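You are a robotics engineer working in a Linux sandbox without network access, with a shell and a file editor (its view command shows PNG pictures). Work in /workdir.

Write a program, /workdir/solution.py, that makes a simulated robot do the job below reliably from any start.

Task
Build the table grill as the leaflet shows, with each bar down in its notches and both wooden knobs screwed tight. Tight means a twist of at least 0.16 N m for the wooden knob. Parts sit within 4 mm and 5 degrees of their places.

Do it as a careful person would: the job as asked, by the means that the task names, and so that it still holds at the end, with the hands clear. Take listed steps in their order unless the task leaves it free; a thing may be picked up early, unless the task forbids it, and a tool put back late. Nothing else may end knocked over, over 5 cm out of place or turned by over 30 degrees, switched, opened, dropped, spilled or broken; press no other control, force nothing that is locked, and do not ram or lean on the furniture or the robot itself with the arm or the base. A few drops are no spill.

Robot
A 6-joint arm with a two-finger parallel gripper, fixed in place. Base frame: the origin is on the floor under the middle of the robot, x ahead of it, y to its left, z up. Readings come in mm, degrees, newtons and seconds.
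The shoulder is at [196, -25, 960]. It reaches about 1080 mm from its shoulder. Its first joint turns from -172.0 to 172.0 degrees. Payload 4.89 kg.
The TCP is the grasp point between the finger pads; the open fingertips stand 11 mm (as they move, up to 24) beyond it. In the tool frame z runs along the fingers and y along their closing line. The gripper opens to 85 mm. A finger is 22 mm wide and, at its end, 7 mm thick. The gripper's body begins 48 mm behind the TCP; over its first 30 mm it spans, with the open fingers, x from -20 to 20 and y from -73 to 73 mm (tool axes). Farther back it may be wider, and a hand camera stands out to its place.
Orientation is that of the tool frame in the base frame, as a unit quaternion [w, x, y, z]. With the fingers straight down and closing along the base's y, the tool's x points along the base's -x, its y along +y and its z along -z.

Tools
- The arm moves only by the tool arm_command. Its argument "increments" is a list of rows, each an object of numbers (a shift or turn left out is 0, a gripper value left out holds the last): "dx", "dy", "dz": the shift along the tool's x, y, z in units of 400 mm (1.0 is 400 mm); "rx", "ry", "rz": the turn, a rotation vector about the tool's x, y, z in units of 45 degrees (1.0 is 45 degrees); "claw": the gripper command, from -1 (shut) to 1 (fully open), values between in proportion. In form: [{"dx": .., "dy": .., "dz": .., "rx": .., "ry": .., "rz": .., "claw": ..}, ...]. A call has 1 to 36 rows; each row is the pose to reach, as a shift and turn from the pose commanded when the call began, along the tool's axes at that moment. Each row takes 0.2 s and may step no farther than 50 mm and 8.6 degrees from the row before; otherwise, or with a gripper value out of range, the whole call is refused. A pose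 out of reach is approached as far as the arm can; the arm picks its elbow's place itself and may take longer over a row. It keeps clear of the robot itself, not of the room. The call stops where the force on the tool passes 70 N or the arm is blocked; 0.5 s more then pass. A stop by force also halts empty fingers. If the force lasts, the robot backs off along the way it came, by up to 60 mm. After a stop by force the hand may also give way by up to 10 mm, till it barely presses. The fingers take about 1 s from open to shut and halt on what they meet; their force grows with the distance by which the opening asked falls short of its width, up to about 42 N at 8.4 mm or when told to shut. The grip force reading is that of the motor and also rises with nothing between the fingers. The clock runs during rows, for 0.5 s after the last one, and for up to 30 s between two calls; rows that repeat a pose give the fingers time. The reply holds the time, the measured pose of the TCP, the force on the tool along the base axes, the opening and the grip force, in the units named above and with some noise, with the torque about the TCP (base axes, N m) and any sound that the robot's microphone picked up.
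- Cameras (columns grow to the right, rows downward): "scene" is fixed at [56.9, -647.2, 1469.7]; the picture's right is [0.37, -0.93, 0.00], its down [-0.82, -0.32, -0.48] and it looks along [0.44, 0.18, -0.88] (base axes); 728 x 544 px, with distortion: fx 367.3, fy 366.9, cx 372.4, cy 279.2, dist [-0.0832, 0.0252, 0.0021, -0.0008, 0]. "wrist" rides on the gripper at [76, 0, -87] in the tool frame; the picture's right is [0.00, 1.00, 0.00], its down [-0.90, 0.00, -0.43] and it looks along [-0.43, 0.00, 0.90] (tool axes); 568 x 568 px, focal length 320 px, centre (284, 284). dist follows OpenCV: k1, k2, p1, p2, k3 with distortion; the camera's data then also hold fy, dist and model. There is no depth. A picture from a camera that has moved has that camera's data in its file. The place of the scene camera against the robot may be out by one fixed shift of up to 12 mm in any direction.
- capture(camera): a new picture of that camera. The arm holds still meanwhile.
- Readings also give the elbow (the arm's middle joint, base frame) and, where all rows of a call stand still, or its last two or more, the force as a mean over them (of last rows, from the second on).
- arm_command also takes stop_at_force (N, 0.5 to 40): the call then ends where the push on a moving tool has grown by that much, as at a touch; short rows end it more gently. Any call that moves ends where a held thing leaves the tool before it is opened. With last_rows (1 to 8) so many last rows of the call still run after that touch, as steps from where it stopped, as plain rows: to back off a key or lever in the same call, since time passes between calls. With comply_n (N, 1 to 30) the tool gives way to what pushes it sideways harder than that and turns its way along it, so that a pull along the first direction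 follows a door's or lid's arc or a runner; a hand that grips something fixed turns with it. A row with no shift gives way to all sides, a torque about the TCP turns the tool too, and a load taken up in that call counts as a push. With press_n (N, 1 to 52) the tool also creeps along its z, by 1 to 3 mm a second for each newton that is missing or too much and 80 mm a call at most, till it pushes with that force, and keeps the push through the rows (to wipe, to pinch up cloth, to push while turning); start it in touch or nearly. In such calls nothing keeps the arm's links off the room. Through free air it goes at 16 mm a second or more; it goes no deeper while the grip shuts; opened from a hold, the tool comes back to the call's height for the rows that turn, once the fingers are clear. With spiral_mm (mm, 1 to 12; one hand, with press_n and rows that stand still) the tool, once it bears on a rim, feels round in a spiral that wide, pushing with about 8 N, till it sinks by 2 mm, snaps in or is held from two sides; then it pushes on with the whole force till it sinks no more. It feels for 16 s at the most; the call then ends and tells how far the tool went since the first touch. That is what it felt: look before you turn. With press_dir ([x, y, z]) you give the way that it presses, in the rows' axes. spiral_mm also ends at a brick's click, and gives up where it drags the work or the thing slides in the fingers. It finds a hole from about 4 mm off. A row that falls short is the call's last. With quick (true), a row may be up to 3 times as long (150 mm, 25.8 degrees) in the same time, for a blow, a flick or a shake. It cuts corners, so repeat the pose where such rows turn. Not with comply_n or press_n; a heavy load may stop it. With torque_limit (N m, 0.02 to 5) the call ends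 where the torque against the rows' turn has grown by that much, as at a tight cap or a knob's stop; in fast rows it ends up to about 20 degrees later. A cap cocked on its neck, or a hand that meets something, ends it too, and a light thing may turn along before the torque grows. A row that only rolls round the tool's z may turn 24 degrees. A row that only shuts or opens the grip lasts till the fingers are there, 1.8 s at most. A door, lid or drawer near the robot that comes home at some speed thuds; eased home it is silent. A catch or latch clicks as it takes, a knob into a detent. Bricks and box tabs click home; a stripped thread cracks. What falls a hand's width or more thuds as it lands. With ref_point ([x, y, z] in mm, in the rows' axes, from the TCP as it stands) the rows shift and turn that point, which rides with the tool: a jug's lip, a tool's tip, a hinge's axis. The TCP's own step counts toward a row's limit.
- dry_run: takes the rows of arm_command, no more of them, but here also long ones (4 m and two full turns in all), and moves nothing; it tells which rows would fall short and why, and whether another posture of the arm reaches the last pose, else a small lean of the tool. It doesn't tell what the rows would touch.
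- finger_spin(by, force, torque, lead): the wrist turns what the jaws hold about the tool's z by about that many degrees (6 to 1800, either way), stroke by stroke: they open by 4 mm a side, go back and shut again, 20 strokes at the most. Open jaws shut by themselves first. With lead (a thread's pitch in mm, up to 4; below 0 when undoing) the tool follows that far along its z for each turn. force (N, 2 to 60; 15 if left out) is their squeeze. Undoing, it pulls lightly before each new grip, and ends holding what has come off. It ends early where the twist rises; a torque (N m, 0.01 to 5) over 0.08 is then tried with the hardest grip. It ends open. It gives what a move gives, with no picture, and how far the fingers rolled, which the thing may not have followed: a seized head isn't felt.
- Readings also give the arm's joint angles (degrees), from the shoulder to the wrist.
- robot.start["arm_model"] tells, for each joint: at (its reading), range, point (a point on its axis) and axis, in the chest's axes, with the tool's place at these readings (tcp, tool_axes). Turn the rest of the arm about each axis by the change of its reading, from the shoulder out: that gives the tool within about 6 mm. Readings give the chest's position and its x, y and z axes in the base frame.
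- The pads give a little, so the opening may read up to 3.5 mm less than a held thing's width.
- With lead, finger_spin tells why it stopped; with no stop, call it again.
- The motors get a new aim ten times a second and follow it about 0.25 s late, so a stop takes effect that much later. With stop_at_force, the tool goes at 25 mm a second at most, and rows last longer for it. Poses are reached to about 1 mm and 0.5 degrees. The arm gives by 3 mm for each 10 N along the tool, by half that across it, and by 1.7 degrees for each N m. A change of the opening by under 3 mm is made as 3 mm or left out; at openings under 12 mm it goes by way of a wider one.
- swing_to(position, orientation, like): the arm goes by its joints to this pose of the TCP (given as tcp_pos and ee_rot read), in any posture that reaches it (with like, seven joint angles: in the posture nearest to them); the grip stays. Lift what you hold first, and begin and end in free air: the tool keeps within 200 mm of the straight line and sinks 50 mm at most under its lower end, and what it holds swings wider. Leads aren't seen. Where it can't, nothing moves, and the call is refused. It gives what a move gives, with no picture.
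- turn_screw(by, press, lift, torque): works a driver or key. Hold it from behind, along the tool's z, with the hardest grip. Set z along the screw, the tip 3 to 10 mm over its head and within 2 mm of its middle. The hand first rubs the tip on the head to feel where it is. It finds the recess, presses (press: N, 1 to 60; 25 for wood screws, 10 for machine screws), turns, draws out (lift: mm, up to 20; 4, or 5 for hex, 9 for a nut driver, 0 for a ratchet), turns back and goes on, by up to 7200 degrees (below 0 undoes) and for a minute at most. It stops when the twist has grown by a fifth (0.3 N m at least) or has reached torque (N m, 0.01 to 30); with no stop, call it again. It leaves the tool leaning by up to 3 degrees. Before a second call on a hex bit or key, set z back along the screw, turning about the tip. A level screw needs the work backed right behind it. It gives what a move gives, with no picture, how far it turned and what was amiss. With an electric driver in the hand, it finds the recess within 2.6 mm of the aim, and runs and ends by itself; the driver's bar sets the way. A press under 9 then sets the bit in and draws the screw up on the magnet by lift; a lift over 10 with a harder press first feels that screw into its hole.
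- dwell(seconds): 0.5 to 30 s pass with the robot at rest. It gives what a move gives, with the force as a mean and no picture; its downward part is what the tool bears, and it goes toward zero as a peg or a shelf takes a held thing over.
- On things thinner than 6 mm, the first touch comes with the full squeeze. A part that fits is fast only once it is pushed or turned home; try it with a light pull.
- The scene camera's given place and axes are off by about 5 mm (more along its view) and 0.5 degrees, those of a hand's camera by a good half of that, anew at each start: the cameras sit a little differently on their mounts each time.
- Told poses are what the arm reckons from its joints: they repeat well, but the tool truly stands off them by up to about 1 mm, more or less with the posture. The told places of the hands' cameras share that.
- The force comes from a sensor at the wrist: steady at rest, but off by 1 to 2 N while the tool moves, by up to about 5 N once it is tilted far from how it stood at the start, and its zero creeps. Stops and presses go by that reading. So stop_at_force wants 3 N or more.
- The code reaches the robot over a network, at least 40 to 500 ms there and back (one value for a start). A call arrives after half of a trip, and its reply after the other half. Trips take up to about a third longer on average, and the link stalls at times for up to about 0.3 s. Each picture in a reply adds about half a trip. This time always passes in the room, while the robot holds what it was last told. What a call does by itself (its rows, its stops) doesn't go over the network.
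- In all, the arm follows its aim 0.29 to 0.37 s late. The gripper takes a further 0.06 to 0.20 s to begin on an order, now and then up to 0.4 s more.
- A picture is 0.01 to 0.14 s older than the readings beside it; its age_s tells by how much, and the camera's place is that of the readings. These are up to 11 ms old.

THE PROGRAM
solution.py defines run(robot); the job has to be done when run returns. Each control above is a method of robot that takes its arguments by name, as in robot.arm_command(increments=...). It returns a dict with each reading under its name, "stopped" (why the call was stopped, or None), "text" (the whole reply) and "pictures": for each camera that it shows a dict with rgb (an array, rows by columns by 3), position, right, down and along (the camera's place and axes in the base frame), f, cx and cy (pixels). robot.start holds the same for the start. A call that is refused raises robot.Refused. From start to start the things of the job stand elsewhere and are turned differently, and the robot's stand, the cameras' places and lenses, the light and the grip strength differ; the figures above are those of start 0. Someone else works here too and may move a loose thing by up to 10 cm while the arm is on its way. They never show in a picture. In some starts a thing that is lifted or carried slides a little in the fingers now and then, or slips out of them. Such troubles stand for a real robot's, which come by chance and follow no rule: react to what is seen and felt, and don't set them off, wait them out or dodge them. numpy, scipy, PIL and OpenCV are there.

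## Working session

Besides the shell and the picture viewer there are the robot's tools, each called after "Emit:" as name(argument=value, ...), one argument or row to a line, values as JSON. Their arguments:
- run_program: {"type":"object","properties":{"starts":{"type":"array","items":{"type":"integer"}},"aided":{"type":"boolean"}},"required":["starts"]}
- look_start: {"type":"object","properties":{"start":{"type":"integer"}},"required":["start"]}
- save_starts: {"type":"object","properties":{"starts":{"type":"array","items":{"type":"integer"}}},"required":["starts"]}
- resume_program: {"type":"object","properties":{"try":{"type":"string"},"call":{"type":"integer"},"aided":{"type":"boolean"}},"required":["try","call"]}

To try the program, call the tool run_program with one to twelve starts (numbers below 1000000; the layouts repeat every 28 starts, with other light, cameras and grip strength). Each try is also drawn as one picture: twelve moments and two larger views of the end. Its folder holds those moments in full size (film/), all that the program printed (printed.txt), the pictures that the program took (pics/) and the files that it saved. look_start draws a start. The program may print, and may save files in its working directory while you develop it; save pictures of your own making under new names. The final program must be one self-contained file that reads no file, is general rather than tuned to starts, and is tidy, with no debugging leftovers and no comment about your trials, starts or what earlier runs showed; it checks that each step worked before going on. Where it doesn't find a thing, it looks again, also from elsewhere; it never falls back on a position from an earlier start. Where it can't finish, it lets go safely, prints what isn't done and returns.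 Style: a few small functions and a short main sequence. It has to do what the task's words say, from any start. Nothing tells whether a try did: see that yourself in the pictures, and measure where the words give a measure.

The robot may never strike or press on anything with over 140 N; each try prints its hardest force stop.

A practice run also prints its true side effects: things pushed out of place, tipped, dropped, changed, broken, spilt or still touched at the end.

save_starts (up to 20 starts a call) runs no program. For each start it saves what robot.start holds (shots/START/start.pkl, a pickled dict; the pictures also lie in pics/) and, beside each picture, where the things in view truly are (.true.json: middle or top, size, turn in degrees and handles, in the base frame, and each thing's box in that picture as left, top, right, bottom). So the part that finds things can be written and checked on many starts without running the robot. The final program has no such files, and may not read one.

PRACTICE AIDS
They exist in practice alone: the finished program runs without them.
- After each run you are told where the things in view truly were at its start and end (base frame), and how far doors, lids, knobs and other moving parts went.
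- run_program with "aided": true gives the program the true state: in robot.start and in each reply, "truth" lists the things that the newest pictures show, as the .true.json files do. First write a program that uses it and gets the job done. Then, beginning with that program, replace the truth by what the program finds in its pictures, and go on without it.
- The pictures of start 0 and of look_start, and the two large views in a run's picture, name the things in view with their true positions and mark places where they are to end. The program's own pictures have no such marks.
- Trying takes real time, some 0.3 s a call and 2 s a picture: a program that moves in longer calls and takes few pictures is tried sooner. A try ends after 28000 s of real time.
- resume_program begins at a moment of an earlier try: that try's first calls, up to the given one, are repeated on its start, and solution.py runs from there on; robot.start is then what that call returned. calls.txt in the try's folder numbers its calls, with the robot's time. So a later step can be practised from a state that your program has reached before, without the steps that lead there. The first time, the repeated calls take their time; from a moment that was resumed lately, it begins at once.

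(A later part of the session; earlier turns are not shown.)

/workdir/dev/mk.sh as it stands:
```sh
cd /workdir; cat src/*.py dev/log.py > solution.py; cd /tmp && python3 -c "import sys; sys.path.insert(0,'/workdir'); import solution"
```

Emit:
resume_program(
  try="runs/020_start10",
  call=334,
  aided=true,
)

```text
start 10: the program ran to its end; ended at 1164 s after 31 calls; force stops 0; side effects: none; picture: runs/021_start10/film.png
truly, at the start (base frame, mm): grill firebox middle [731.0, 100.0, 793.0], turned -90.0 degrees; ash pan middle [618.0, 436.0, 759.0], turned 122.0 degrees; coal grate middle [834.0, 425.0, 760.0], turned -76.0 degrees; notched comb middle [530.0, 166.0, 781.0], turned -83.0 degrees; notched comb middle [568.0, 170.0, 781.0], turned -83.0 degrees; grill bar middle [758.0, -126.0, 791.0], turned -92.0 degrees; grill bar middle [757.0, -164.0, 791.0], turned -92.0 degrees; grill bar middle [756.0, -202.0, 791.0], turned -92.0 degrees; grill bar middle [755.0, -240.0, 791.0], turned -92.0 degrees; grill bar middle [753.0, -278.0, 791.0], turned -92.0 degrees; grill bar middle [752.0, -316.0, 791.0], turned -92.0 degrees; drip cup middle [560.0, -19.0, 765.0], turned -170.0 degrees; fat gutter middle [553.0, -234.0, 759.0], turned 87.0 degrees; wooden knob middle [907.0, -313.0, 766.0], turned 136.0 degrees; wooden knob middle [619.0, -129.0, 766.0], turned 63.0 degrees; comb stand middle [549.0, 168.0, 758.0], turned -83.0 degrees
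truly, at the end (base frame, mm): grill firebox middle [730.0, 103.0, 793.0], turned -89.0 degrees; ash pan middle [756.0, 104.0, 791.0], turned 92.0 degrees; coal grate middle [756.0, 104.0, 813.0], turned -89.0 degrees; notched comb middle [804.0, 105.0, 839.0], turned -89.0 degrees; notched comb middle [705.0, 102.0, 834.0], turned -88.0 degrees; grill bar middle [758.0, -126.0, 791.0], turned -92.0 degrees; grill bar middle [757.0, -164.0, 791.0], turned -92.0 degrees; grill bar middle [756.0, -202.0, 791.0], turned -92.0 degrees; grill bar middle [755.0, -240.0, 791.0], turned -92.0 degrees; grill bar middle [753.0, -278.0, 791.0], turned -92.0 degrees; grill bar middle [752.0, -316.0, 791.0], turned -92.0 degrees; drip cup middle [658.0, 102.0, 793.0], turned -143.0 degrees; fat gutter middle [657.0, 105.0, 833.0], turned 91.0 degrees; wooden knob middle [759.0, -54.0, 839.0], turned 59.0 degrees; wooden knob middle [751.0, 261.0, 839.0], turned -23.0 degrees; bar rack middle [755.0, -221.0, 775.0], turned -92.0 degrees
```

```bash
cd /workdir; cut -c1-420 $(ls -d runs/* | tail -1)/log.txt
```

```text
6 0 0 False tip [-0.1  0.1 17.2] [-0.7, -0.1, 0.6] 30.8
3.5 0 0 False tip [ 0.   0.3 17. ] [-0.4, 0.7, 0.4] 27.5
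3.5 1 0 False tip [ 1.2  0.2 15.1] [-0.5, -0.4, -0.1] 27.3
3.5 -1 0 False tip [-0.7  0.1 20.6] [-0.2, 0.3, -0.1] 27.5
8 0 0 False tip [ 0.3  0.7 17.4] [-0.5, -0.4, 0.3] 32.8
4 0 15 False tip [-0.2 -0.6 18.6] [-1.2, 0.7, 0.0] 28.8
```

```bash
cd /workdir; sh dev/mk.sh; wc -l src/*.py dev/log.py; cat src/a_geom.py src/b_models.py src/c_arm.py
```

```text
   57 src/a_geom.py
  149 src/b_models.py
  103 src/c_arm.py
  198 src/d_vision.py
   99 src/e_plan.py
  164 src/f_bench.py
  196 src/g_hands.py
   17 src/z_main.py
   83 dev/log.py
 1066 total
"""Builds the table grill: knobs, ash pan, coal grate, drip cup, gutter, combs and bars.

Poses are 4x4 matrices in the base frame (mm). Parts are found by matching their models to the
wrist camera's pictures, and every step is checked the same way before the next one begins.
"""
from functools import lru_cache
from itertools import islice, product
from types import SimpleNamespace

import cv2
import numpy as np
from numpy.linalg import inv, norm
from scipy.spatial import ConvexHull
from scipy.spatial.distance import cdist
from scipy.spatial.transform import Rotation


# ---------------------------------------------------------------- poses

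def frame(xyz=(0, 0, 0), yaw=0, pitch=0, roll=0):
    T = np.eye(4)
    T[:3, :3] = Rotation.from_euler("ZYX", [yaw, pitch, roll], degrees=True).as_matrix()
    T[:3, 3] = xyz
    return T


def screw(v):
    """The pose of a shift (mm) and a rotation vector (degrees), given as six numbers."""
    T = np.eye(4)
    T[:3, :3] = Rotation.from_rotvec(v[3:], degrees=True).as_matrix()
    T[:3, 3] = v[:3]
    return T


def unscrew(T):
    return np.r_[T[:3, 3], Rotation.from_matrix(T[:3, :3]).as_rotvec(degrees=True)]


def apply(T, points):
    return np.asarray(points, float) @ T[:3, :3].T + T[:3, 3]


def raised(T, height):
    return frame((0, 0, height)) @ T


def tool(xyz, yaw=0, tilt=0):
    """A hand pointing down, leaning about its closing line (below 0: the camera side is up)."""
    return frame(xyz, yaw, 180 - tilt)


def line(A, B, mm=45, degrees=8):
    """Evenly spaced poses from A (left out) to B."""
    v = unscrew(inv(A) @ B)
    n = int(max(norm(v[:3]) / mm, norm(v[3:]) / degrees)) + 1
    return [A @ screw(v * i / n) for i in range(1, n + 1)]


# ---------------------------------------------------------------- models

RANDOM = np.random.default_rng(0)


def block(xs, ys, zs):
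    return np.array(list(product(xs, ys, zs)), float)


def plate(outline, ys):
    return np.array([(x, y, z) for x, z in outline for y in ys], float)


def rod(x, y, profile, sides=24):
    angles = np.arange(sides) * 2 * np.pi / sides
    return np.array([(x + r * np.cos(a), y + r * np.sin(a), z) for r, z in profile for a in angles])


def pot(y, inner, outer, foot, top):
    return [rod(0, y, [(outer, foot), (outer, top)]), rod(0, y, [(inner, top - 1), (inner, top + 0.3)])]


def mirrored(axis, *solids):
    return [*solids, *(solid * np.where(np.arange(3) == axis, -1, 1) for solid in solids)]


def across(solid):
    return solid[:, [1, 0, 2]]


def tray(length, width, wall, foot, top, flare=0):
    def side(out, half):
        return np.array([(out - d - t, s * (half - d), z) for d, z in ((flare, foot), (0, top))
                         for t in (0, wall) for s in (-1, 1)])
    floor = block((flare - length, length - flare), (flare - width, width - flare), (foot, foot + wall))
    return [floor, *mirrored(0, side(length, width)), *mirrored(1, across(side(width, length)))]


class Shape:
    """A union of convex solids, with points along its edges, their directions and their two face normals."""

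    def __init__(self, solids, spacing=3):
        self.solids = solids
        hulls = [ConvexHull(solid) for solid in solids]
        self.planes = [np.unique(hull.equations.round(5), axis=0) for hull in hulls]
        rows = []
        for hull in hulls:
            for i, j in ((i, j) for i, beside in enumerate(hull.neighbors) for j in beside if j > i):
                normals = hull.equations[[i, j], :3]
                if normals[0] @ normals[1] < 0.9999:
                    a, b = hull.points[np.intersect1d(hull.simplices[i], hull.simplices[j])]
                    n = int(max(norm(b - a) / spacing, norm(b - a) > 1.4))
                    rows += [[a + (b - a) * (k + 0.5) / n, (b - a) / norm(b - a), *normals] for k in range(n)]
        rows = np.array(rows)
        for one, other in ((2, 3), (3, 2)):
            inward = rows[:, one] * (rows[:, one] * rows[:, other]).sum(1)[:, None] - rows[:, other]
            rows = rows[self.distance(rows[:, 0] + 0.2 * (rows[:, one] + inward / norm(inward, axis=1)[:, None])) > 0]
        self.points, self.along, self.normals = rows[:, 0], rows[:, 1], rows[:, 2:]
        self.rarity = ((self.along @ self.along.T) ** 8).mean(1) ** -0.5
        self.middle = (self.points.min(0) + self.points.max(0)) / 2
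        faces = np.vstack([hull.points[hull.simplices] for hull in hulls])
        areas = norm(np.cross(faces[:, 1] - faces[:, 0], faces[:, 2] - faces[:, 0]), axis=1) / 2
        faces = np.repeat(faces, (areas / 150).astype(int), axis=0)
        self.skin = np.r_[self.points, (RANDOM.dirichlet([1, 1, 1], len(faces))[..., None] * faces).sum(1)]

    def distance(self, points):
        """How far at least each point lies outside the shape."""
        return np.min([(points @ p[:, :3].T + p[:, 3]).max(1) for p in self.planes], 0)

    def hides(self, points, eye, margin=-0.15):
        hidden = np.zeros(len(points), bool)
        for p in self.planes:
            a, b = points @ p[:, :3].T + p[:, 3] - margin, p[:, :3] @ eye + p[:, 3] - margin
            cut = a / (a - b + 1e-9)
            hidden |= np.where(a > 0, np.where(b < 0, cut, 9), 0).max(1) < np.where((b > 0) & (a <= 0), cut, 1).min(1)
        return hidden

    def outline(self, eye):
        """The indices of the points on contours and creases that show from eye."""
        facing = np.einsum("ij,ikj->ik", eye - self.points, self.normals) > 0
        sharp = (self.normals[:, 0] * self.normals[:, 1]).sum(1) < 0.75
        shown = np.flatnonzero((facing[:, 0] != facing[:, 1]) | (facing[:, 0] & sharp))
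        return shown[~self.hides(self.points[shown], eye)]


def firebox_solids():
    def wall(outline):
        return across(plate(outline, (115, 118)))
    end = [wall([(-70, 29), (-53, 29), (-53, 82), (-54.5, 86), (-70, 86)]),
           wall([(70, 29), (53, 29), (53, 82), (54.5, 86), (70, 86)]),
           wall([(-47, 29), (47, 29), (47, 82), (45.5, 86), (-45.5, 86), (-47, 82)]),
           block((115, 118), (-54, -46), (29, 69)), block((115, 118), (46, 54), (29, 74.4)),
           block((102, 117), (-67, 67), (45, 53)),
           block((117, 172), (-14, 14), (63, 66)), rod(157.8, 0, [(4, 65), (4, 82)], 16),
           block((100, 117), (-111, -69), (65, 68)), block((114.4, 117), (-111, -82), (65, 78)),
           block((100, 117), (-112.3, -109.4), (65, 78)), block((100, 117), (-84, -81.5), (65, 78))]
    return [block((-118, 118), (-70, 70), (29, 32)), *mirrored(1, block((-118, 118), (67, 70), (29, 86))),
            *mirrored(0, *end), *pot(-97.2, 18.8, 21.8, 25, 37)]


def grate_solids():
    bars = [block((-113, 113), (y - 2.75, y + 2.75), (0, 3.8)) for y in np.arange(-4, 5) * 15.53]
    rails = [block(xs, (-64.9, 64.9), (0, 3.8)) for xs in ((-113, -106), (-4, 4), (106, 113))]
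    return [*bars, *rails, block((-7.2, 7.2), (-19.5, 19.5), (1, 21.5))]


def comb_solids():
    keel = plate([(-111, 0), (111, 0), (114, 9), (114, 12), (-114, 12), (-114, 9)], (-2, 2))
    end = plate([(95, 11), (126, 11), (126, 37), (114, 51), (111.5, 51), (95, 36)], (-2, 2))
    tooth = plate([(-19, 11), (19, 11), (19, 36), (2.5, 51), (-2.5, 51), (-19, 36)], (-2, 2))
    return [keel, *mirrored(0, end), *(tooth + (x, 0, 0) for x in range(-76, 77, 38))]


def bar_solids():
    return mirrored(0, plate([(0, 6), (12.2, 16.6), (10.2, 17.4), (0, 8.8)], (-95, 95)),
                    block((10.2, 12.2), (-95, 95), (16.6, 23)))


def fingertip(width):
    return np.interp(width, [0, 20, 40, 60, 85], [23.8, 24.1, 22.4, 18.7, 10.7])


@lru_cache(None)
def hand(width):
    """The hand at this opening: fingers, palm, wrist and, last, the camera."""
    tip, gap, knuckle = fingertip(width), width / 2, 66 + width / 12
    pad = plate([(gap, tip), (gap + 7, tip), (gap + 8, tip - 38), (gap, tip - 38)], (-11, 11))
    back = plate([(gap + 7, tip - 12), (gap + 16, tip - 36), (gap + 7, tip - 38)], (-9, 9))
    link = plate([(gap, tip - 38), (gap + 30, tip - 42), (knuckle, -66), (knuckle, -95), (6, -85), (6, -70)], (-18, 18))
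    palm = plate([(-8, -48), (8, -48), (20, -55), (20, -80), (-20, -80), (-20, -55)], (-30, 30))
    return Shape([*mirrored(1, across(pad), across(back), across(link)), palm, rod(0, 0, [(38, -66), (44, -200)], 12),
                  block((-62, -30), (-15, 15), (-90, -125)), block((62, 105), (-18, 18), (-78, -125))], 6)


SHAPES = {
    "firebox": Shape(firebox_solids()),
    "knob": Shape([rod(0, 0, [(11, 0), (11, 18)]), rod(0, 0, [(11.2, 17.3), (16, 23.2), (16, 39.5), (12, 45)]),
                   rod(0, 0, [(4.6, -0.3), (4.6, 1)], 12)], 2),
    "ash pan": Shape([*tray(100, 64.5, 1.5, 0, 12, 2), block((-6, 6), (-23, 23), (1, 19))]),
    "coal grate": Shape(grate_solids(), 4),
    "drip cup": Shape(pot(0, 15.3, 18, 0, 31)),
    "gutter": Shape(tray(113.5, 11, 2, 0, 19)),
    "comb": Shape(comb_solids()),
    "bar": Shape(bar_solids()),
    "leaflet": Shape([plate([(0, 0), (134, 265), (137, 265), (3, 0)], (-210, 210))], 6),
    "rack": Shape(mirrored(1, block((-126, 126), (46, 68), (0, 51))), 6),
    "stand": Shape([block((-75, 75), (-33, 33), (0, 17))], 6),
}

# ---------------------------------------------------------------- arm

SHOULDER = np.array([60, 0, 960])
UPPER_ARM, FOREARM, SIDE, WRIST, TOOL = 425, 392, 134, 100, 242
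FLIP = frame(pitch=180)


def bearing(T):
    return np.degrees(np.arctan2(T[1, 3], T[0, 3] - SHOULDER[0]))


def radius(T):
    return norm((T[:3, 3] - SHOULDER)[:2])


def outward(T, distance):
    """T, shifted away from the robot."""
    return frame(apply(frame(yaw=bearing(T)), (distance, 0, 0))) @ T


def links(q):
    """The frames of the forearm's start and end, of the wrist and of the TCP at joint angles q."""
    elbow = frame(SHOULDER, q[0], q[1]) @ frame((0, 0, UPPER_ARM), pitch=q[2])
    end = elbow @ frame((0, 0, FOREARM), pitch=-q[3])
    wrist = end @ frame((WRIST, SIDE, 0), roll=90 - q[4])
    return elbow, end, wrist, wrist @ frame((0, 0, -TOOL), -q[5]) @ FLIP


def joints(T, slack=0):
    """The joint angles that reach T with the elbow up, or None if they pass their safe ranges by over slack."""
    x, y, z = T[:3, 3] - TOOL * T[:3, 2] - SHOULDER
    out = np.sqrt(max(x * x + y * y - SIDE ** 2, 1))
    turn = np.degrees(np.arctan2(y, x) - np.arctan2(SIDE, out))
    pitch, roll, spin = Rotation.from_matrix((frame(yaw=-turn) @ T @ FLIP)[:3, :3]).as_euler("YXZ", degrees=True)
    out, z = out - WRIST * np.cos(np.radians(pitch)), z + WRIST * np.sin(np.radians(pitch))
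    bend = np.arccos(np.clip((out ** 2 + z ** 2 - UPPER_ARM ** 2 - FOREARM ** 2) / (2 * UPPER_ARM * FOREARM), -1, 1))
    lift = np.arctan2(out, z) - np.arctan2(FOREARM * np.sin(bend), UPPER_ARM + FOREARM * np.cos(bend))
    lift, bend = np.degrees([lift, bend])
    if min(bend - 13, 145 - bend, pitch + 90, 45 - pitch, 66 - abs(roll), 170 - abs(spin)) > -slack:
        return np.array([turn, lift, bend, lift + bend - pitch, 90 - roll, -spin])


def drawn_in(T):
    """T, moved towards the robot until the arm is no longer stretched."""
    while joints(T, 180)[2] < 13:
        T = outward(T, -5)
    return T


def swing(A, B):
    """Poses from A to B by way of the joints, which keeps them inside their ranges."""
    start, goal = joints(A, 180), joints(B, 180)
    n = 1
    while True:
        poses = [links(q)[-1] for q in np.linspace(start, goal, n + 1)]
        if all(len(line(P, Q)) == 1 for P, Q in zip(poses, poses[1:])):
            return poses[1:]
        n += 1 + n // 8


class Arm:
    """Keeps track of the commanded pose, from which the robot counts each call's rows."""

    def __init__(self, robot):
        self.robot, self.width = robot, 85
        self.note(robot.start, 1)

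    def note(self, reply, trust):
        w, x, y, z = reply["ee_rot"]
        self.reply, self.pose = reply, frame(reply["tcp_pos"])
        self.pose[:3, :3] = Rotation.from_quat([x, y, z, w]).as_matrix()
        self.aim = self.pose if trust == 1 else self.aim @ screw(trust * unscrew(inv(self.aim) @ self.pose))

    def follow(self, poses, width=None, **limits):
        """Moves through the poses; False if the move was cut short."""
        self.width = self.width if width is None else width
        poses = [*poses, poses[-1]]
        while poses:
            steps = [unscrew(inv(self.aim) @ T) for T in poses[:36]]
            steps = steps[:next((i for i, step in enumerate(steps) if norm(step[3:]) > 170), 36)]
            rows = [dict(zip(("dx", "dy", "dz", "rx", "ry", "rz"), (step / np.repeat([400, 45], 3)).tolist()),
                         claw=self.width / 42.5 - 1) for step in steps]
            reply = self.robot.arm_command(increments=rows, **limits)
            self.aim, poses = poses[len(rows) - 1], poses[len(rows):]
            if reply["stopped"] or "out of reach" in reply["text"]:
                self.note(reply, 1)
                return False
            self.note(reply, 0 if limits or poses else 0.4)
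        return True

    def move(self, T, width=None):
        return self.follow(line(self.aim, T), width)

    def feel(self, *poses, force=5):
        """Moves slowly through the poses, the last stretch more slowly still, or until the hand meets something."""
        poses = [self.aim, *poses]
        steps = [4] * (len(poses) - 2) + [1.5]
        return self.follow([T for A, B, mm in zip(poses, poses[1:], steps) for T in line(A, B, mm, 1)], stop_at_force=force)

    def grip(self, width):
        self.follow([self.aim], width)
        return self.reply["opening"]
```

```bash
cd /workdir; cat src/d_vision.py src/e_plan.py
```

```text
# ---------------------------------------------------------------- vision

CELL = 3
TINTS = {"firebox": (0.6, -0.17), "knob": (0.2, 0.25)}
GREY = (-0.17, -0.23)
LEVELS = {"firebox": 70, "knob": 25, "ash pan": 10, "coal grate": 3, "drip cup": 22, "gutter": 14, "comb": 30, "bar": 19}


def camera_pose(picture):
    T = np.eye(4)
    T[:3] = np.transpose([picture[key] for key in ("right", "down", "along", "position")])
    return screw(unscrew(T))


class View:
    """A wrist picture: where it was taken from, its log colours and its edges, the hand blanked out."""

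    def __init__(self, picture, camera, mount, width):
        self.told = camera_pose(picture)
        self.tcp, self.pose, self.f = self.told @ inv(camera), self.told @ mount, picture["f"]
        self.centre = np.array([picture["cx"], picture["cy"]]) - 0.5
        self.rgb = picture["rgb"].astype(np.float32)
        self.logs = cv2.GaussianBlur(np.log(self.rgb + 25), (0, 0), 0.6)
        free = np.pad(np.ones(np.subtract(self.rgb.shape[:2], 2), np.uint8), 1)
        for solid in hand(round(width)).solids[:7]:
            cv2.fillConvexPoly(free, cv2.convexHull(self.pixels(apply(self.tcp, solid)).astype(np.int32)), 0)
        self.free = cv2.erode(free, np.ones((9, 9))).astype(np.float32)
        gy, gx = np.gradient(self.logs, axis=(0, 1))
        tensor = np.dstack([(gx * gx - gy * gy).sum(2), (2 * gx * gy).sum(2)])
        self.edges = tensor * (self.free / ((gx * gx + gy * gy).sum(2) + 0.04 ** 2))[..., None]

    def pixels(self, points):
        seen = apply(inv(self.pose), points)
        return seen[..., :2] / np.maximum(seen[..., 2:], 5) * self.f + self.centre

    def outline(self, shape, T, others):
        """The shape's edge points that this view shows, each with a second point along its edge:
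        the farther off, the rarer and so the more telling that direction is."""
        eye = self.pose[:3, 3]
        shown = shape.outline(apply(inv(T), eye))
        pairs = np.stack([shape.points[shown], (shape.points + shape.along * shape.rarity[:, None])[shown]])
        pairs = pairs[:, sample(self.free, self.pixels(apply(T, pairs[:1])))[0] > 0.99]
        for other, pose in others:
            pairs = pairs[:, ~other.hides(apply(inv(pose) @ T, pairs[0]), apply(inv(pose), eye))]
        return pairs


def sample(image, pixels, kind=cv2.INTER_LINEAR):
    if not pixels.size:
        return np.zeros(pixels.shape[:-1] + image.shape[2:])
    pixels = pixels.astype(np.float32)
    return cv2.remap(image, pixels[..., 0], pixels[..., 1], kind)


def support(poses, outlines, blur):
    """For each pose, how well the outlines lie on picture edges of their direction: 1 at best."""
    total, weight = np.zeros(len(poses)), 1e-9
    for view, pairs in outlines:
        pairs = pairs[:, ::len(poses) * pairs.shape[1] // 150000 + 1]
        u = view.pixels(pairs[:, None] @ poses[:, :3, :3].transpose(0, 2, 1) + poses[:, None, :3, 3])
        width = blur * view.f / norm(poses[0, :3, 3] - view.pose[:3, 3])
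        edges = sample(cv2.GaussianBlur(view.edges, (0, 0), width + 0.4), u[0])
        turn = 2 * np.arctan2(u[1, ..., 1] - u[0, ..., 1], u[1, ..., 0] - u[0, ..., 0])
        length = norm(u[1, 0] - u[0, 0], axis=1)
        total -= (edges[..., 0] * np.cos(turn) + edges[..., 1] * np.sin(turn)) @ length
        weight += length.sum()
    return total / weight


def pulls(view, points, width):
    """The nearest picture edge across each outline point: its offset, its weight and the way it pulls."""
    u = view.pixels(points)
    along = (u[1] - u[0]) / (norm(u[1] - u[0], axis=1)[:, None] + 1e-9)
    normal = along[:, ::-1] * (-1, 1)
    steps = np.arange(-2 * width - 2, 2 * width + 2.1, 0.5)
    probe = u[0][:, None] + steps[:, None] * normal[:, None]
    profile = sum(sample(view.logs, probe + k * along[:, None], cv2.INTER_CUBIC) for k in (-1.5, 0, 1.5)) / 3
    slope = norm(profile[:, 2:] - profile[:, :-2], axis=2)
    a, b, c = slope[:, :-2], slope[:, 1:-1], slope[:, 2:]
    offset = steps[2:-2] + 0.25 * (a - c) / np.minimum(a - 2 * b + c, -1e-6)
    weight = np.where((b >= a) & (b > c), b ** 2 / (b ** 2 + 0.07 ** 2) * np.exp(-0.5 * (offset / width) ** 2), 0)
    best = np.arange(len(weight)), weight.argmax(1)
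    seen = apply(inv(view.pose), points[0])
    way = np.c_[normal, -(normal * seen[:, :2]).sum(1) / seen[:, 2]] * view.f / seen[:, 2:]
    return offset[best], weight[best], way @ view.pose[:3, :3].T


def levers(points, way, axes):
    """How the pulls change as the points shift along and turn about the given axes."""
    way = way @ axes[:3, :3]
    return np.c_[way, np.radians(np.cross(apply(inv(axes), points), way))]


def snap(T, outlines, leeway, axes, widths=(2, 1.5, 1, 1, 0.8, 0.8)):
    """T, moved within the leeway (along and about axes) until the outlines lie on the edges."""
    v, prior = np.zeros(6), 8 / (np.square(leeway) + 1e-9)
    for width in widths:
        A, b, moved = np.diag(prior), -prior * v, axes @ screw(v)
        for view, pairs in outlines:
            points = apply(moved @ inv(axes) @ T, pairs)
            offset, weight, way = pulls(view, points, width)
            J = levers(points[0], way, moved)
            A, b = A + J.T @ (J * weight[:, None]), b + J.T @ (weight * offset)
        v = unscrew(screw(v) @ screw(1.4 * np.linalg.solve(A, b)))
    return axes @ screw(v) @ inv(axes) @ T


def outlines_of(shape, T, views, others=()):
    found = [(view, view.outline(shape, T, others)) for view in views]
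    return [(view, pairs) for view, pairs in found if pairs.shape[1] > 10]


def fit(shape, T, views, leeway, axes=None, others=()):
    """The pose near T that the views support best, and that support."""
    axes = frame(apply(T, shape.middle)) if axes is None else axes
    outlines, leeway = outlines_of(shape, T, views, others), np.array(leeway, float)
    if not outlines:
        return T, 0
    tries, count = np.zeros((1, 6)), 1500
    for share in (1, 0.3, 0.1):
        tries = np.r_[tries, tries[np.arange(count) % len(tries)] + RANDOM.uniform(-share, share, (count, 6)) * leeway]
        poses = np.tile(np.eye(4), (len(tries), 1, 1))
        poses[:, :3, :3], poses[:, :3, 3] = Rotation.from_rotvec(tries[:, 3:], degrees=True).as_matrix(), tries[:, :3]
        poses = axes @ poses @ inv(axes) @ T
        order = np.argsort(-support(poses, outlines, share * leeway[:3].max() / 10))
        tries, count = tries[order[:12]], 400
    results = []
    for pose in (T, poses[order[0]]):
        outlines = outlines_of(shape, pose, views, others)
        pose = snap(pose, outlines, leeway, axes)
        results.append((pose, support(pose[None], outlines, 0)[0]))
    return max(results, key=lambda result: result[1])


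def calibrate(shape, T, views):
    """Fits the shape's pose and the camera's true seat on the hand together: the support, the pose and the seat."""
    mount = np.eye(4)
    for width in (6, 5, 4, 3, 3, 2, 2, 1.5, 1.5, 1, 1, 1, 0.8, 0.8):
        A, b = np.diag([1, 1, 1, 1e9, 1e9, 1, 1, 1, 1, 50, 50, 50.0]), np.zeros(12)
        for view in views:
            view.pose = view.told @ mount
        outlines = outlines_of(shape, T, views)
        for view, pairs in outlines:
            points = apply(T, pairs)
            offset, weight, way = pulls(view, points, width)
            J = np.c_[levers(points[0], way, T), -levers(points[0], way, view.pose)]
            A, b = A + J.T @ (J * weight[:, None]), b + J.T @ (weight * offset)
        step = 1.4 * np.linalg.solve(A, b)
        T, mount = T @ screw(step[:6]), mount @ screw(step[6:])
    return support(T[None], outlines, 0)[0], T, mount


def plan_view(views, images, grid):
    """The mean of one image for each view at a grid of points."""
    total, count = 0, 1e-3
    for view, image in zip(views, images):
        u = view.pixels(grid)
        total, count = total + sample(image * view.free, u), count + sample(view.free, u)
    return total / count


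def likeness(name, views):
    """For each view, how much each pixel has the named thing's colour rather than the table's."""
    logs = [np.log(cv2.GaussianBlur(view.rgb, (0, 0), 0.8) + 6) for view in views]
    colours = [np.dstack([-np.diff(log), log.mean(2)]) for log in logs]
    lit = np.vstack([colour[view.free > 0][::50] for view, colour in zip(views, colours)])
    table = np.median(lit[(lit[:, 0] > 0.08) & (lit[:, 1] > lit[:, 0])], axis=0)
    result = []
    for colour in (colour - table for colour in colours):
        tint = np.float32(TINTS.get(name, GREY))
        share = colour[..., :2] @ tint / (tint @ tint)
        aside = norm(colour[..., :2] - share[..., None] * tint, axis=2) / norm(tint)
        like = np.clip(2 * share - 0.4 - 2 * np.maximum(aside - 0.35 * share, 0), 0, 1)
        dark = np.clip(-2 * colour[..., 2] - 0.8, 0, 1)
        result.append(dark if name == "comb" else like)
    return result


def sightings(name, rest, views, centre, reach):
    """Rough poses, best first, at which the thing's footprint has its colour and the rim around it has not."""
    solids = [apply(rest, solid) for solid in SHAPES[name].solids[:3 if name == "firebox" else None]]
    x, y = np.meshgrid(*(centre[k] + np.arange(-reach, reach, CELL) for k in (0, 1)))
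    plan = plan_view(views, likeness(name, views), np.dstack([x, y, np.full(x.shape, apply(rest, (0, 0, LEVELS[name]))[2])]))
    band = 8 if name == "firebox" else 3
    half = int(norm(np.vstack(solids)[:, :2], axis=1).max() / CELL) + 2 * band + 4
    yaws, scores = np.arange(0, 360 if name == "knob" else 180, 4 if half > 30 else 20), []
    for yaw in yaws:
        foot = np.zeros((2 * half + 1,) * 2, np.uint8)
        for solid in solids:
            corners = (apply(frame(yaw=yaw), solid)[:, :2] / CELL + half) * 16
            cv2.fillConvexPoly(foot, cv2.convexHull(corners.astype(np.int32)), 1, shift=4)
        foot = cv2.dilate(foot, np.ones((3, 3)), iterations=3 * (name == "comb"))
        rim = cv2.dilate(foot, np.ones((3, 3)), iterations=band) - foot
        scores.append(cv2.filter2D(plan, -1, foot / foot.sum() - rim / rim.sum()))
    best, turn = np.max(scores, 0), np.argmax(scores, 0)
    peaks = sorted(zip(*np.nonzero((best == cv2.dilate(best, np.ones((9, 9)))) & (best > 0.1))), key=lambda at: -best[at])
    return [(frame((x[at], y[at], 0), yaws[turn[at]]) @ rest, best[at]) for at in peaks]

# ---------------------------------------------------------------- grasps

LIFT = 38
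LEANS = (0, 10, -10, 20, -20, -30, -38, -45, -52)
SLOPE = np.degrees(np.arctan2(74.4 - 69, 100))


def grasp(tip, across_width, play, yaw=0, tilt=0, cost=0):
    """A grasp in a part's frame with the fingertips' lowest edge at tip, opening by play beyond the part's width."""
    lift = 11 * abs(np.sin(np.radians(tilt))) if tip[2] < 8 else 0
    T = tool(np.add(tip, (0, 0, lift)), yaw, tilt) @ frame((0, 0, -fingertip(across_width)))
    return SimpleNamespace(pose=T, width=across_width, opening=across_width + play, cost=cost)


GRASPS = {
    "knob": [grasp((8 * np.sin(np.radians(tilt)), 0, 31 - 8 * np.cos(np.radians(tilt))), 32, play, 0, tilt, 20 - play)
             for tilt in (0, -60, -52, -70, 60, 52, 70, 90, -90, 110, -110, 125) for play in (18, 10)],
    "ash pan": [grasp((0, 0, 4.5), 12, 16, 90, tilt) for tilt in LEANS] + [grasp((0, 0, 4.5), 46, 14, 0, tilt, 10) for tilt in LEANS],
    "coal grate": [grasp((0, 0, 6.5), 14.4, 16, 90, tilt) for tilt in LEANS] + [grasp((0, 0, 6.5), 39, 14, 0, tilt, 10) for tilt in LEANS],
    "drip cup": [grasp((0, 0, 16 + abs(tilt) / 6), 36, 14, 0, tilt) for tilt in LEANS[:6]],
    "gutter": [grasp((x, 0, 5.5), 22, 8, 0, tilt, abs(x) / 2) for x in (0, 25, -25, -50, -70) for tilt in LEANS[:7]],
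    "comb": [grasp((x, 0, z), 4, 10, 0, tilt, abs(x) / 2 + z - 28) for z in (28, 41) for x in (0, 38, -38) for tilt in LEANS[:5]],
    "bar": [grasp((0, y, 10 - abs(tilt) / 8), 24.4, 6, 90, tilt, abs(y) / 2) for y in (0, 20, -20) for tilt in LEANS[:6]],
    "firebox": [grasp((0, 68.5, 68), 3, 11)],
}
STEPS = [
    *(("knob", frame((x, 0, 74))) for x in (-157.8, 157.8)),
    ("ash pan", frame((0, 0, 32))),
    ("coal grate", frame((0, 0, 53))),
    ("drip cup", frame((0, -97.2, 28))),
    ("gutter", frame((0, -97, 68))),
    ("comb", frame((0, -50, 58))),
    ("comb", frame((0, 50, 63.4))),
    *(("bar", frame((x, 0, 91), roll=SLOPE)) for x in (-95, -57, -19, 19, 57, 95)),
]


def turns(name):
    """The turns about its upright axis that leave a part looking the same."""
    return [frame(yaw=yaw) for yaw in range(0, 360, 15 if name in ("knob", "drip cup") else 180)]


def clearance(T, width, obstacles, level):
    """The least gap between the hand or the wrist at T and the obstacle points or the table."""
    q = joints(T, 7)
    if q is None:
        return -99
    elbow, end, wrist, _ = links(q)
    bones = np.r_[np.linspace(elbow[:3, 3], end[:3, 3], 9)[4:], apply(end, [(0, -10, 0), (0, 60, 0), (-25, SIDE, 0), (40, SIDE, 0)]),
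                  apply(wrist, [(0, 0, 25), (0, 0, -30)])]
    near = apply(inv(T), obstacles)
    near = near[norm(near - (0, 0, -60), axis=1) < 150]
    low = bones[bones[:, 2] < obstacles[:, 2].max() + 70]
    gaps = [hand(round(width)).distance(near), apply(T, hand(round(width)).points)[:, 2] - level, bones[:, 2] - level - 55,
            cdist(low, obstacles[::5]).ravel() - 55]
    return np.concatenate(gaps).min()


def over(T, level):
    """The pose at carrying height above T."""
    return drawn_in(raised(T, max(level + 195 - T[2, 3], 0)))


def approach_cost(T, width, lift, obstacles, level):
    """How awkward it is to come down to the hand pose T from lift above it; infinite if that can't be done."""
    if T[2, 2] > -0.3 or joints(T) is None or joints(raised(T, lift)) is None or joints(over(T, level), 3) is None:
        return np.inf
    path = [T, raised(T, lift / 2), *line(raised(T, lift), over(T, level), 60)]
    gap = min(clearance(P, width, obstacles, level) for P in path)
    lean, slant = np.degrees([np.arccos(-T[2, 2] * 0.99999), abs(np.arcsin(T[2, 1]))])
    return np.inf if gap < 0.5 else lean + 3 * slant + 3 * max(10 - gap, 0) + abs(joints(T)[5]) / 20


def lift_of(seat):
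    """How far above its seat a part hangs clear of the firebox and of what is on it."""
    return max(118 - seat[2, 3], LIFT)


def plan(name, starts, goals, lift, obstacles, level):
    """The least awkward grasp that works at one of the starts and one of the goals, and the hand poses there, or None."""
    best, result = np.inf, None
    for g in GRASPS[name]:
        total, ends = g.cost, []
        for poses, height in ((starts, LIFT), (goals, lift)):
            options = [pose @ turn @ g.pose for pose in poses for turn in turns(name)] if total < best else []
            costs = [approach_cost(T, g.opening, height, obstacles, level) for T in options]
            total += min(costs, default=np.inf)
            ends += [options[np.argmin(costs)]] if costs else []
        if total < best:
            best, result = total, (g, *ends)
    return result


def plan_seating(name, start, box, seat, obstacles, level):
    """A plan from start to the seat. A comb or the gutter may go in a little aslant, and then rights itself."""
    pivot = frame(0.6 * SHAPES[name].middle)
    goals = [box @ seat @ pivot @ frame(roll=slant) @ inv(pivot) for slant in ((0, 3, -3, 6, -6) if name in ("comb", "gutter") else (0,))]
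    return plan(name, [start], goals, lift_of(seat), obstacles, level)
```

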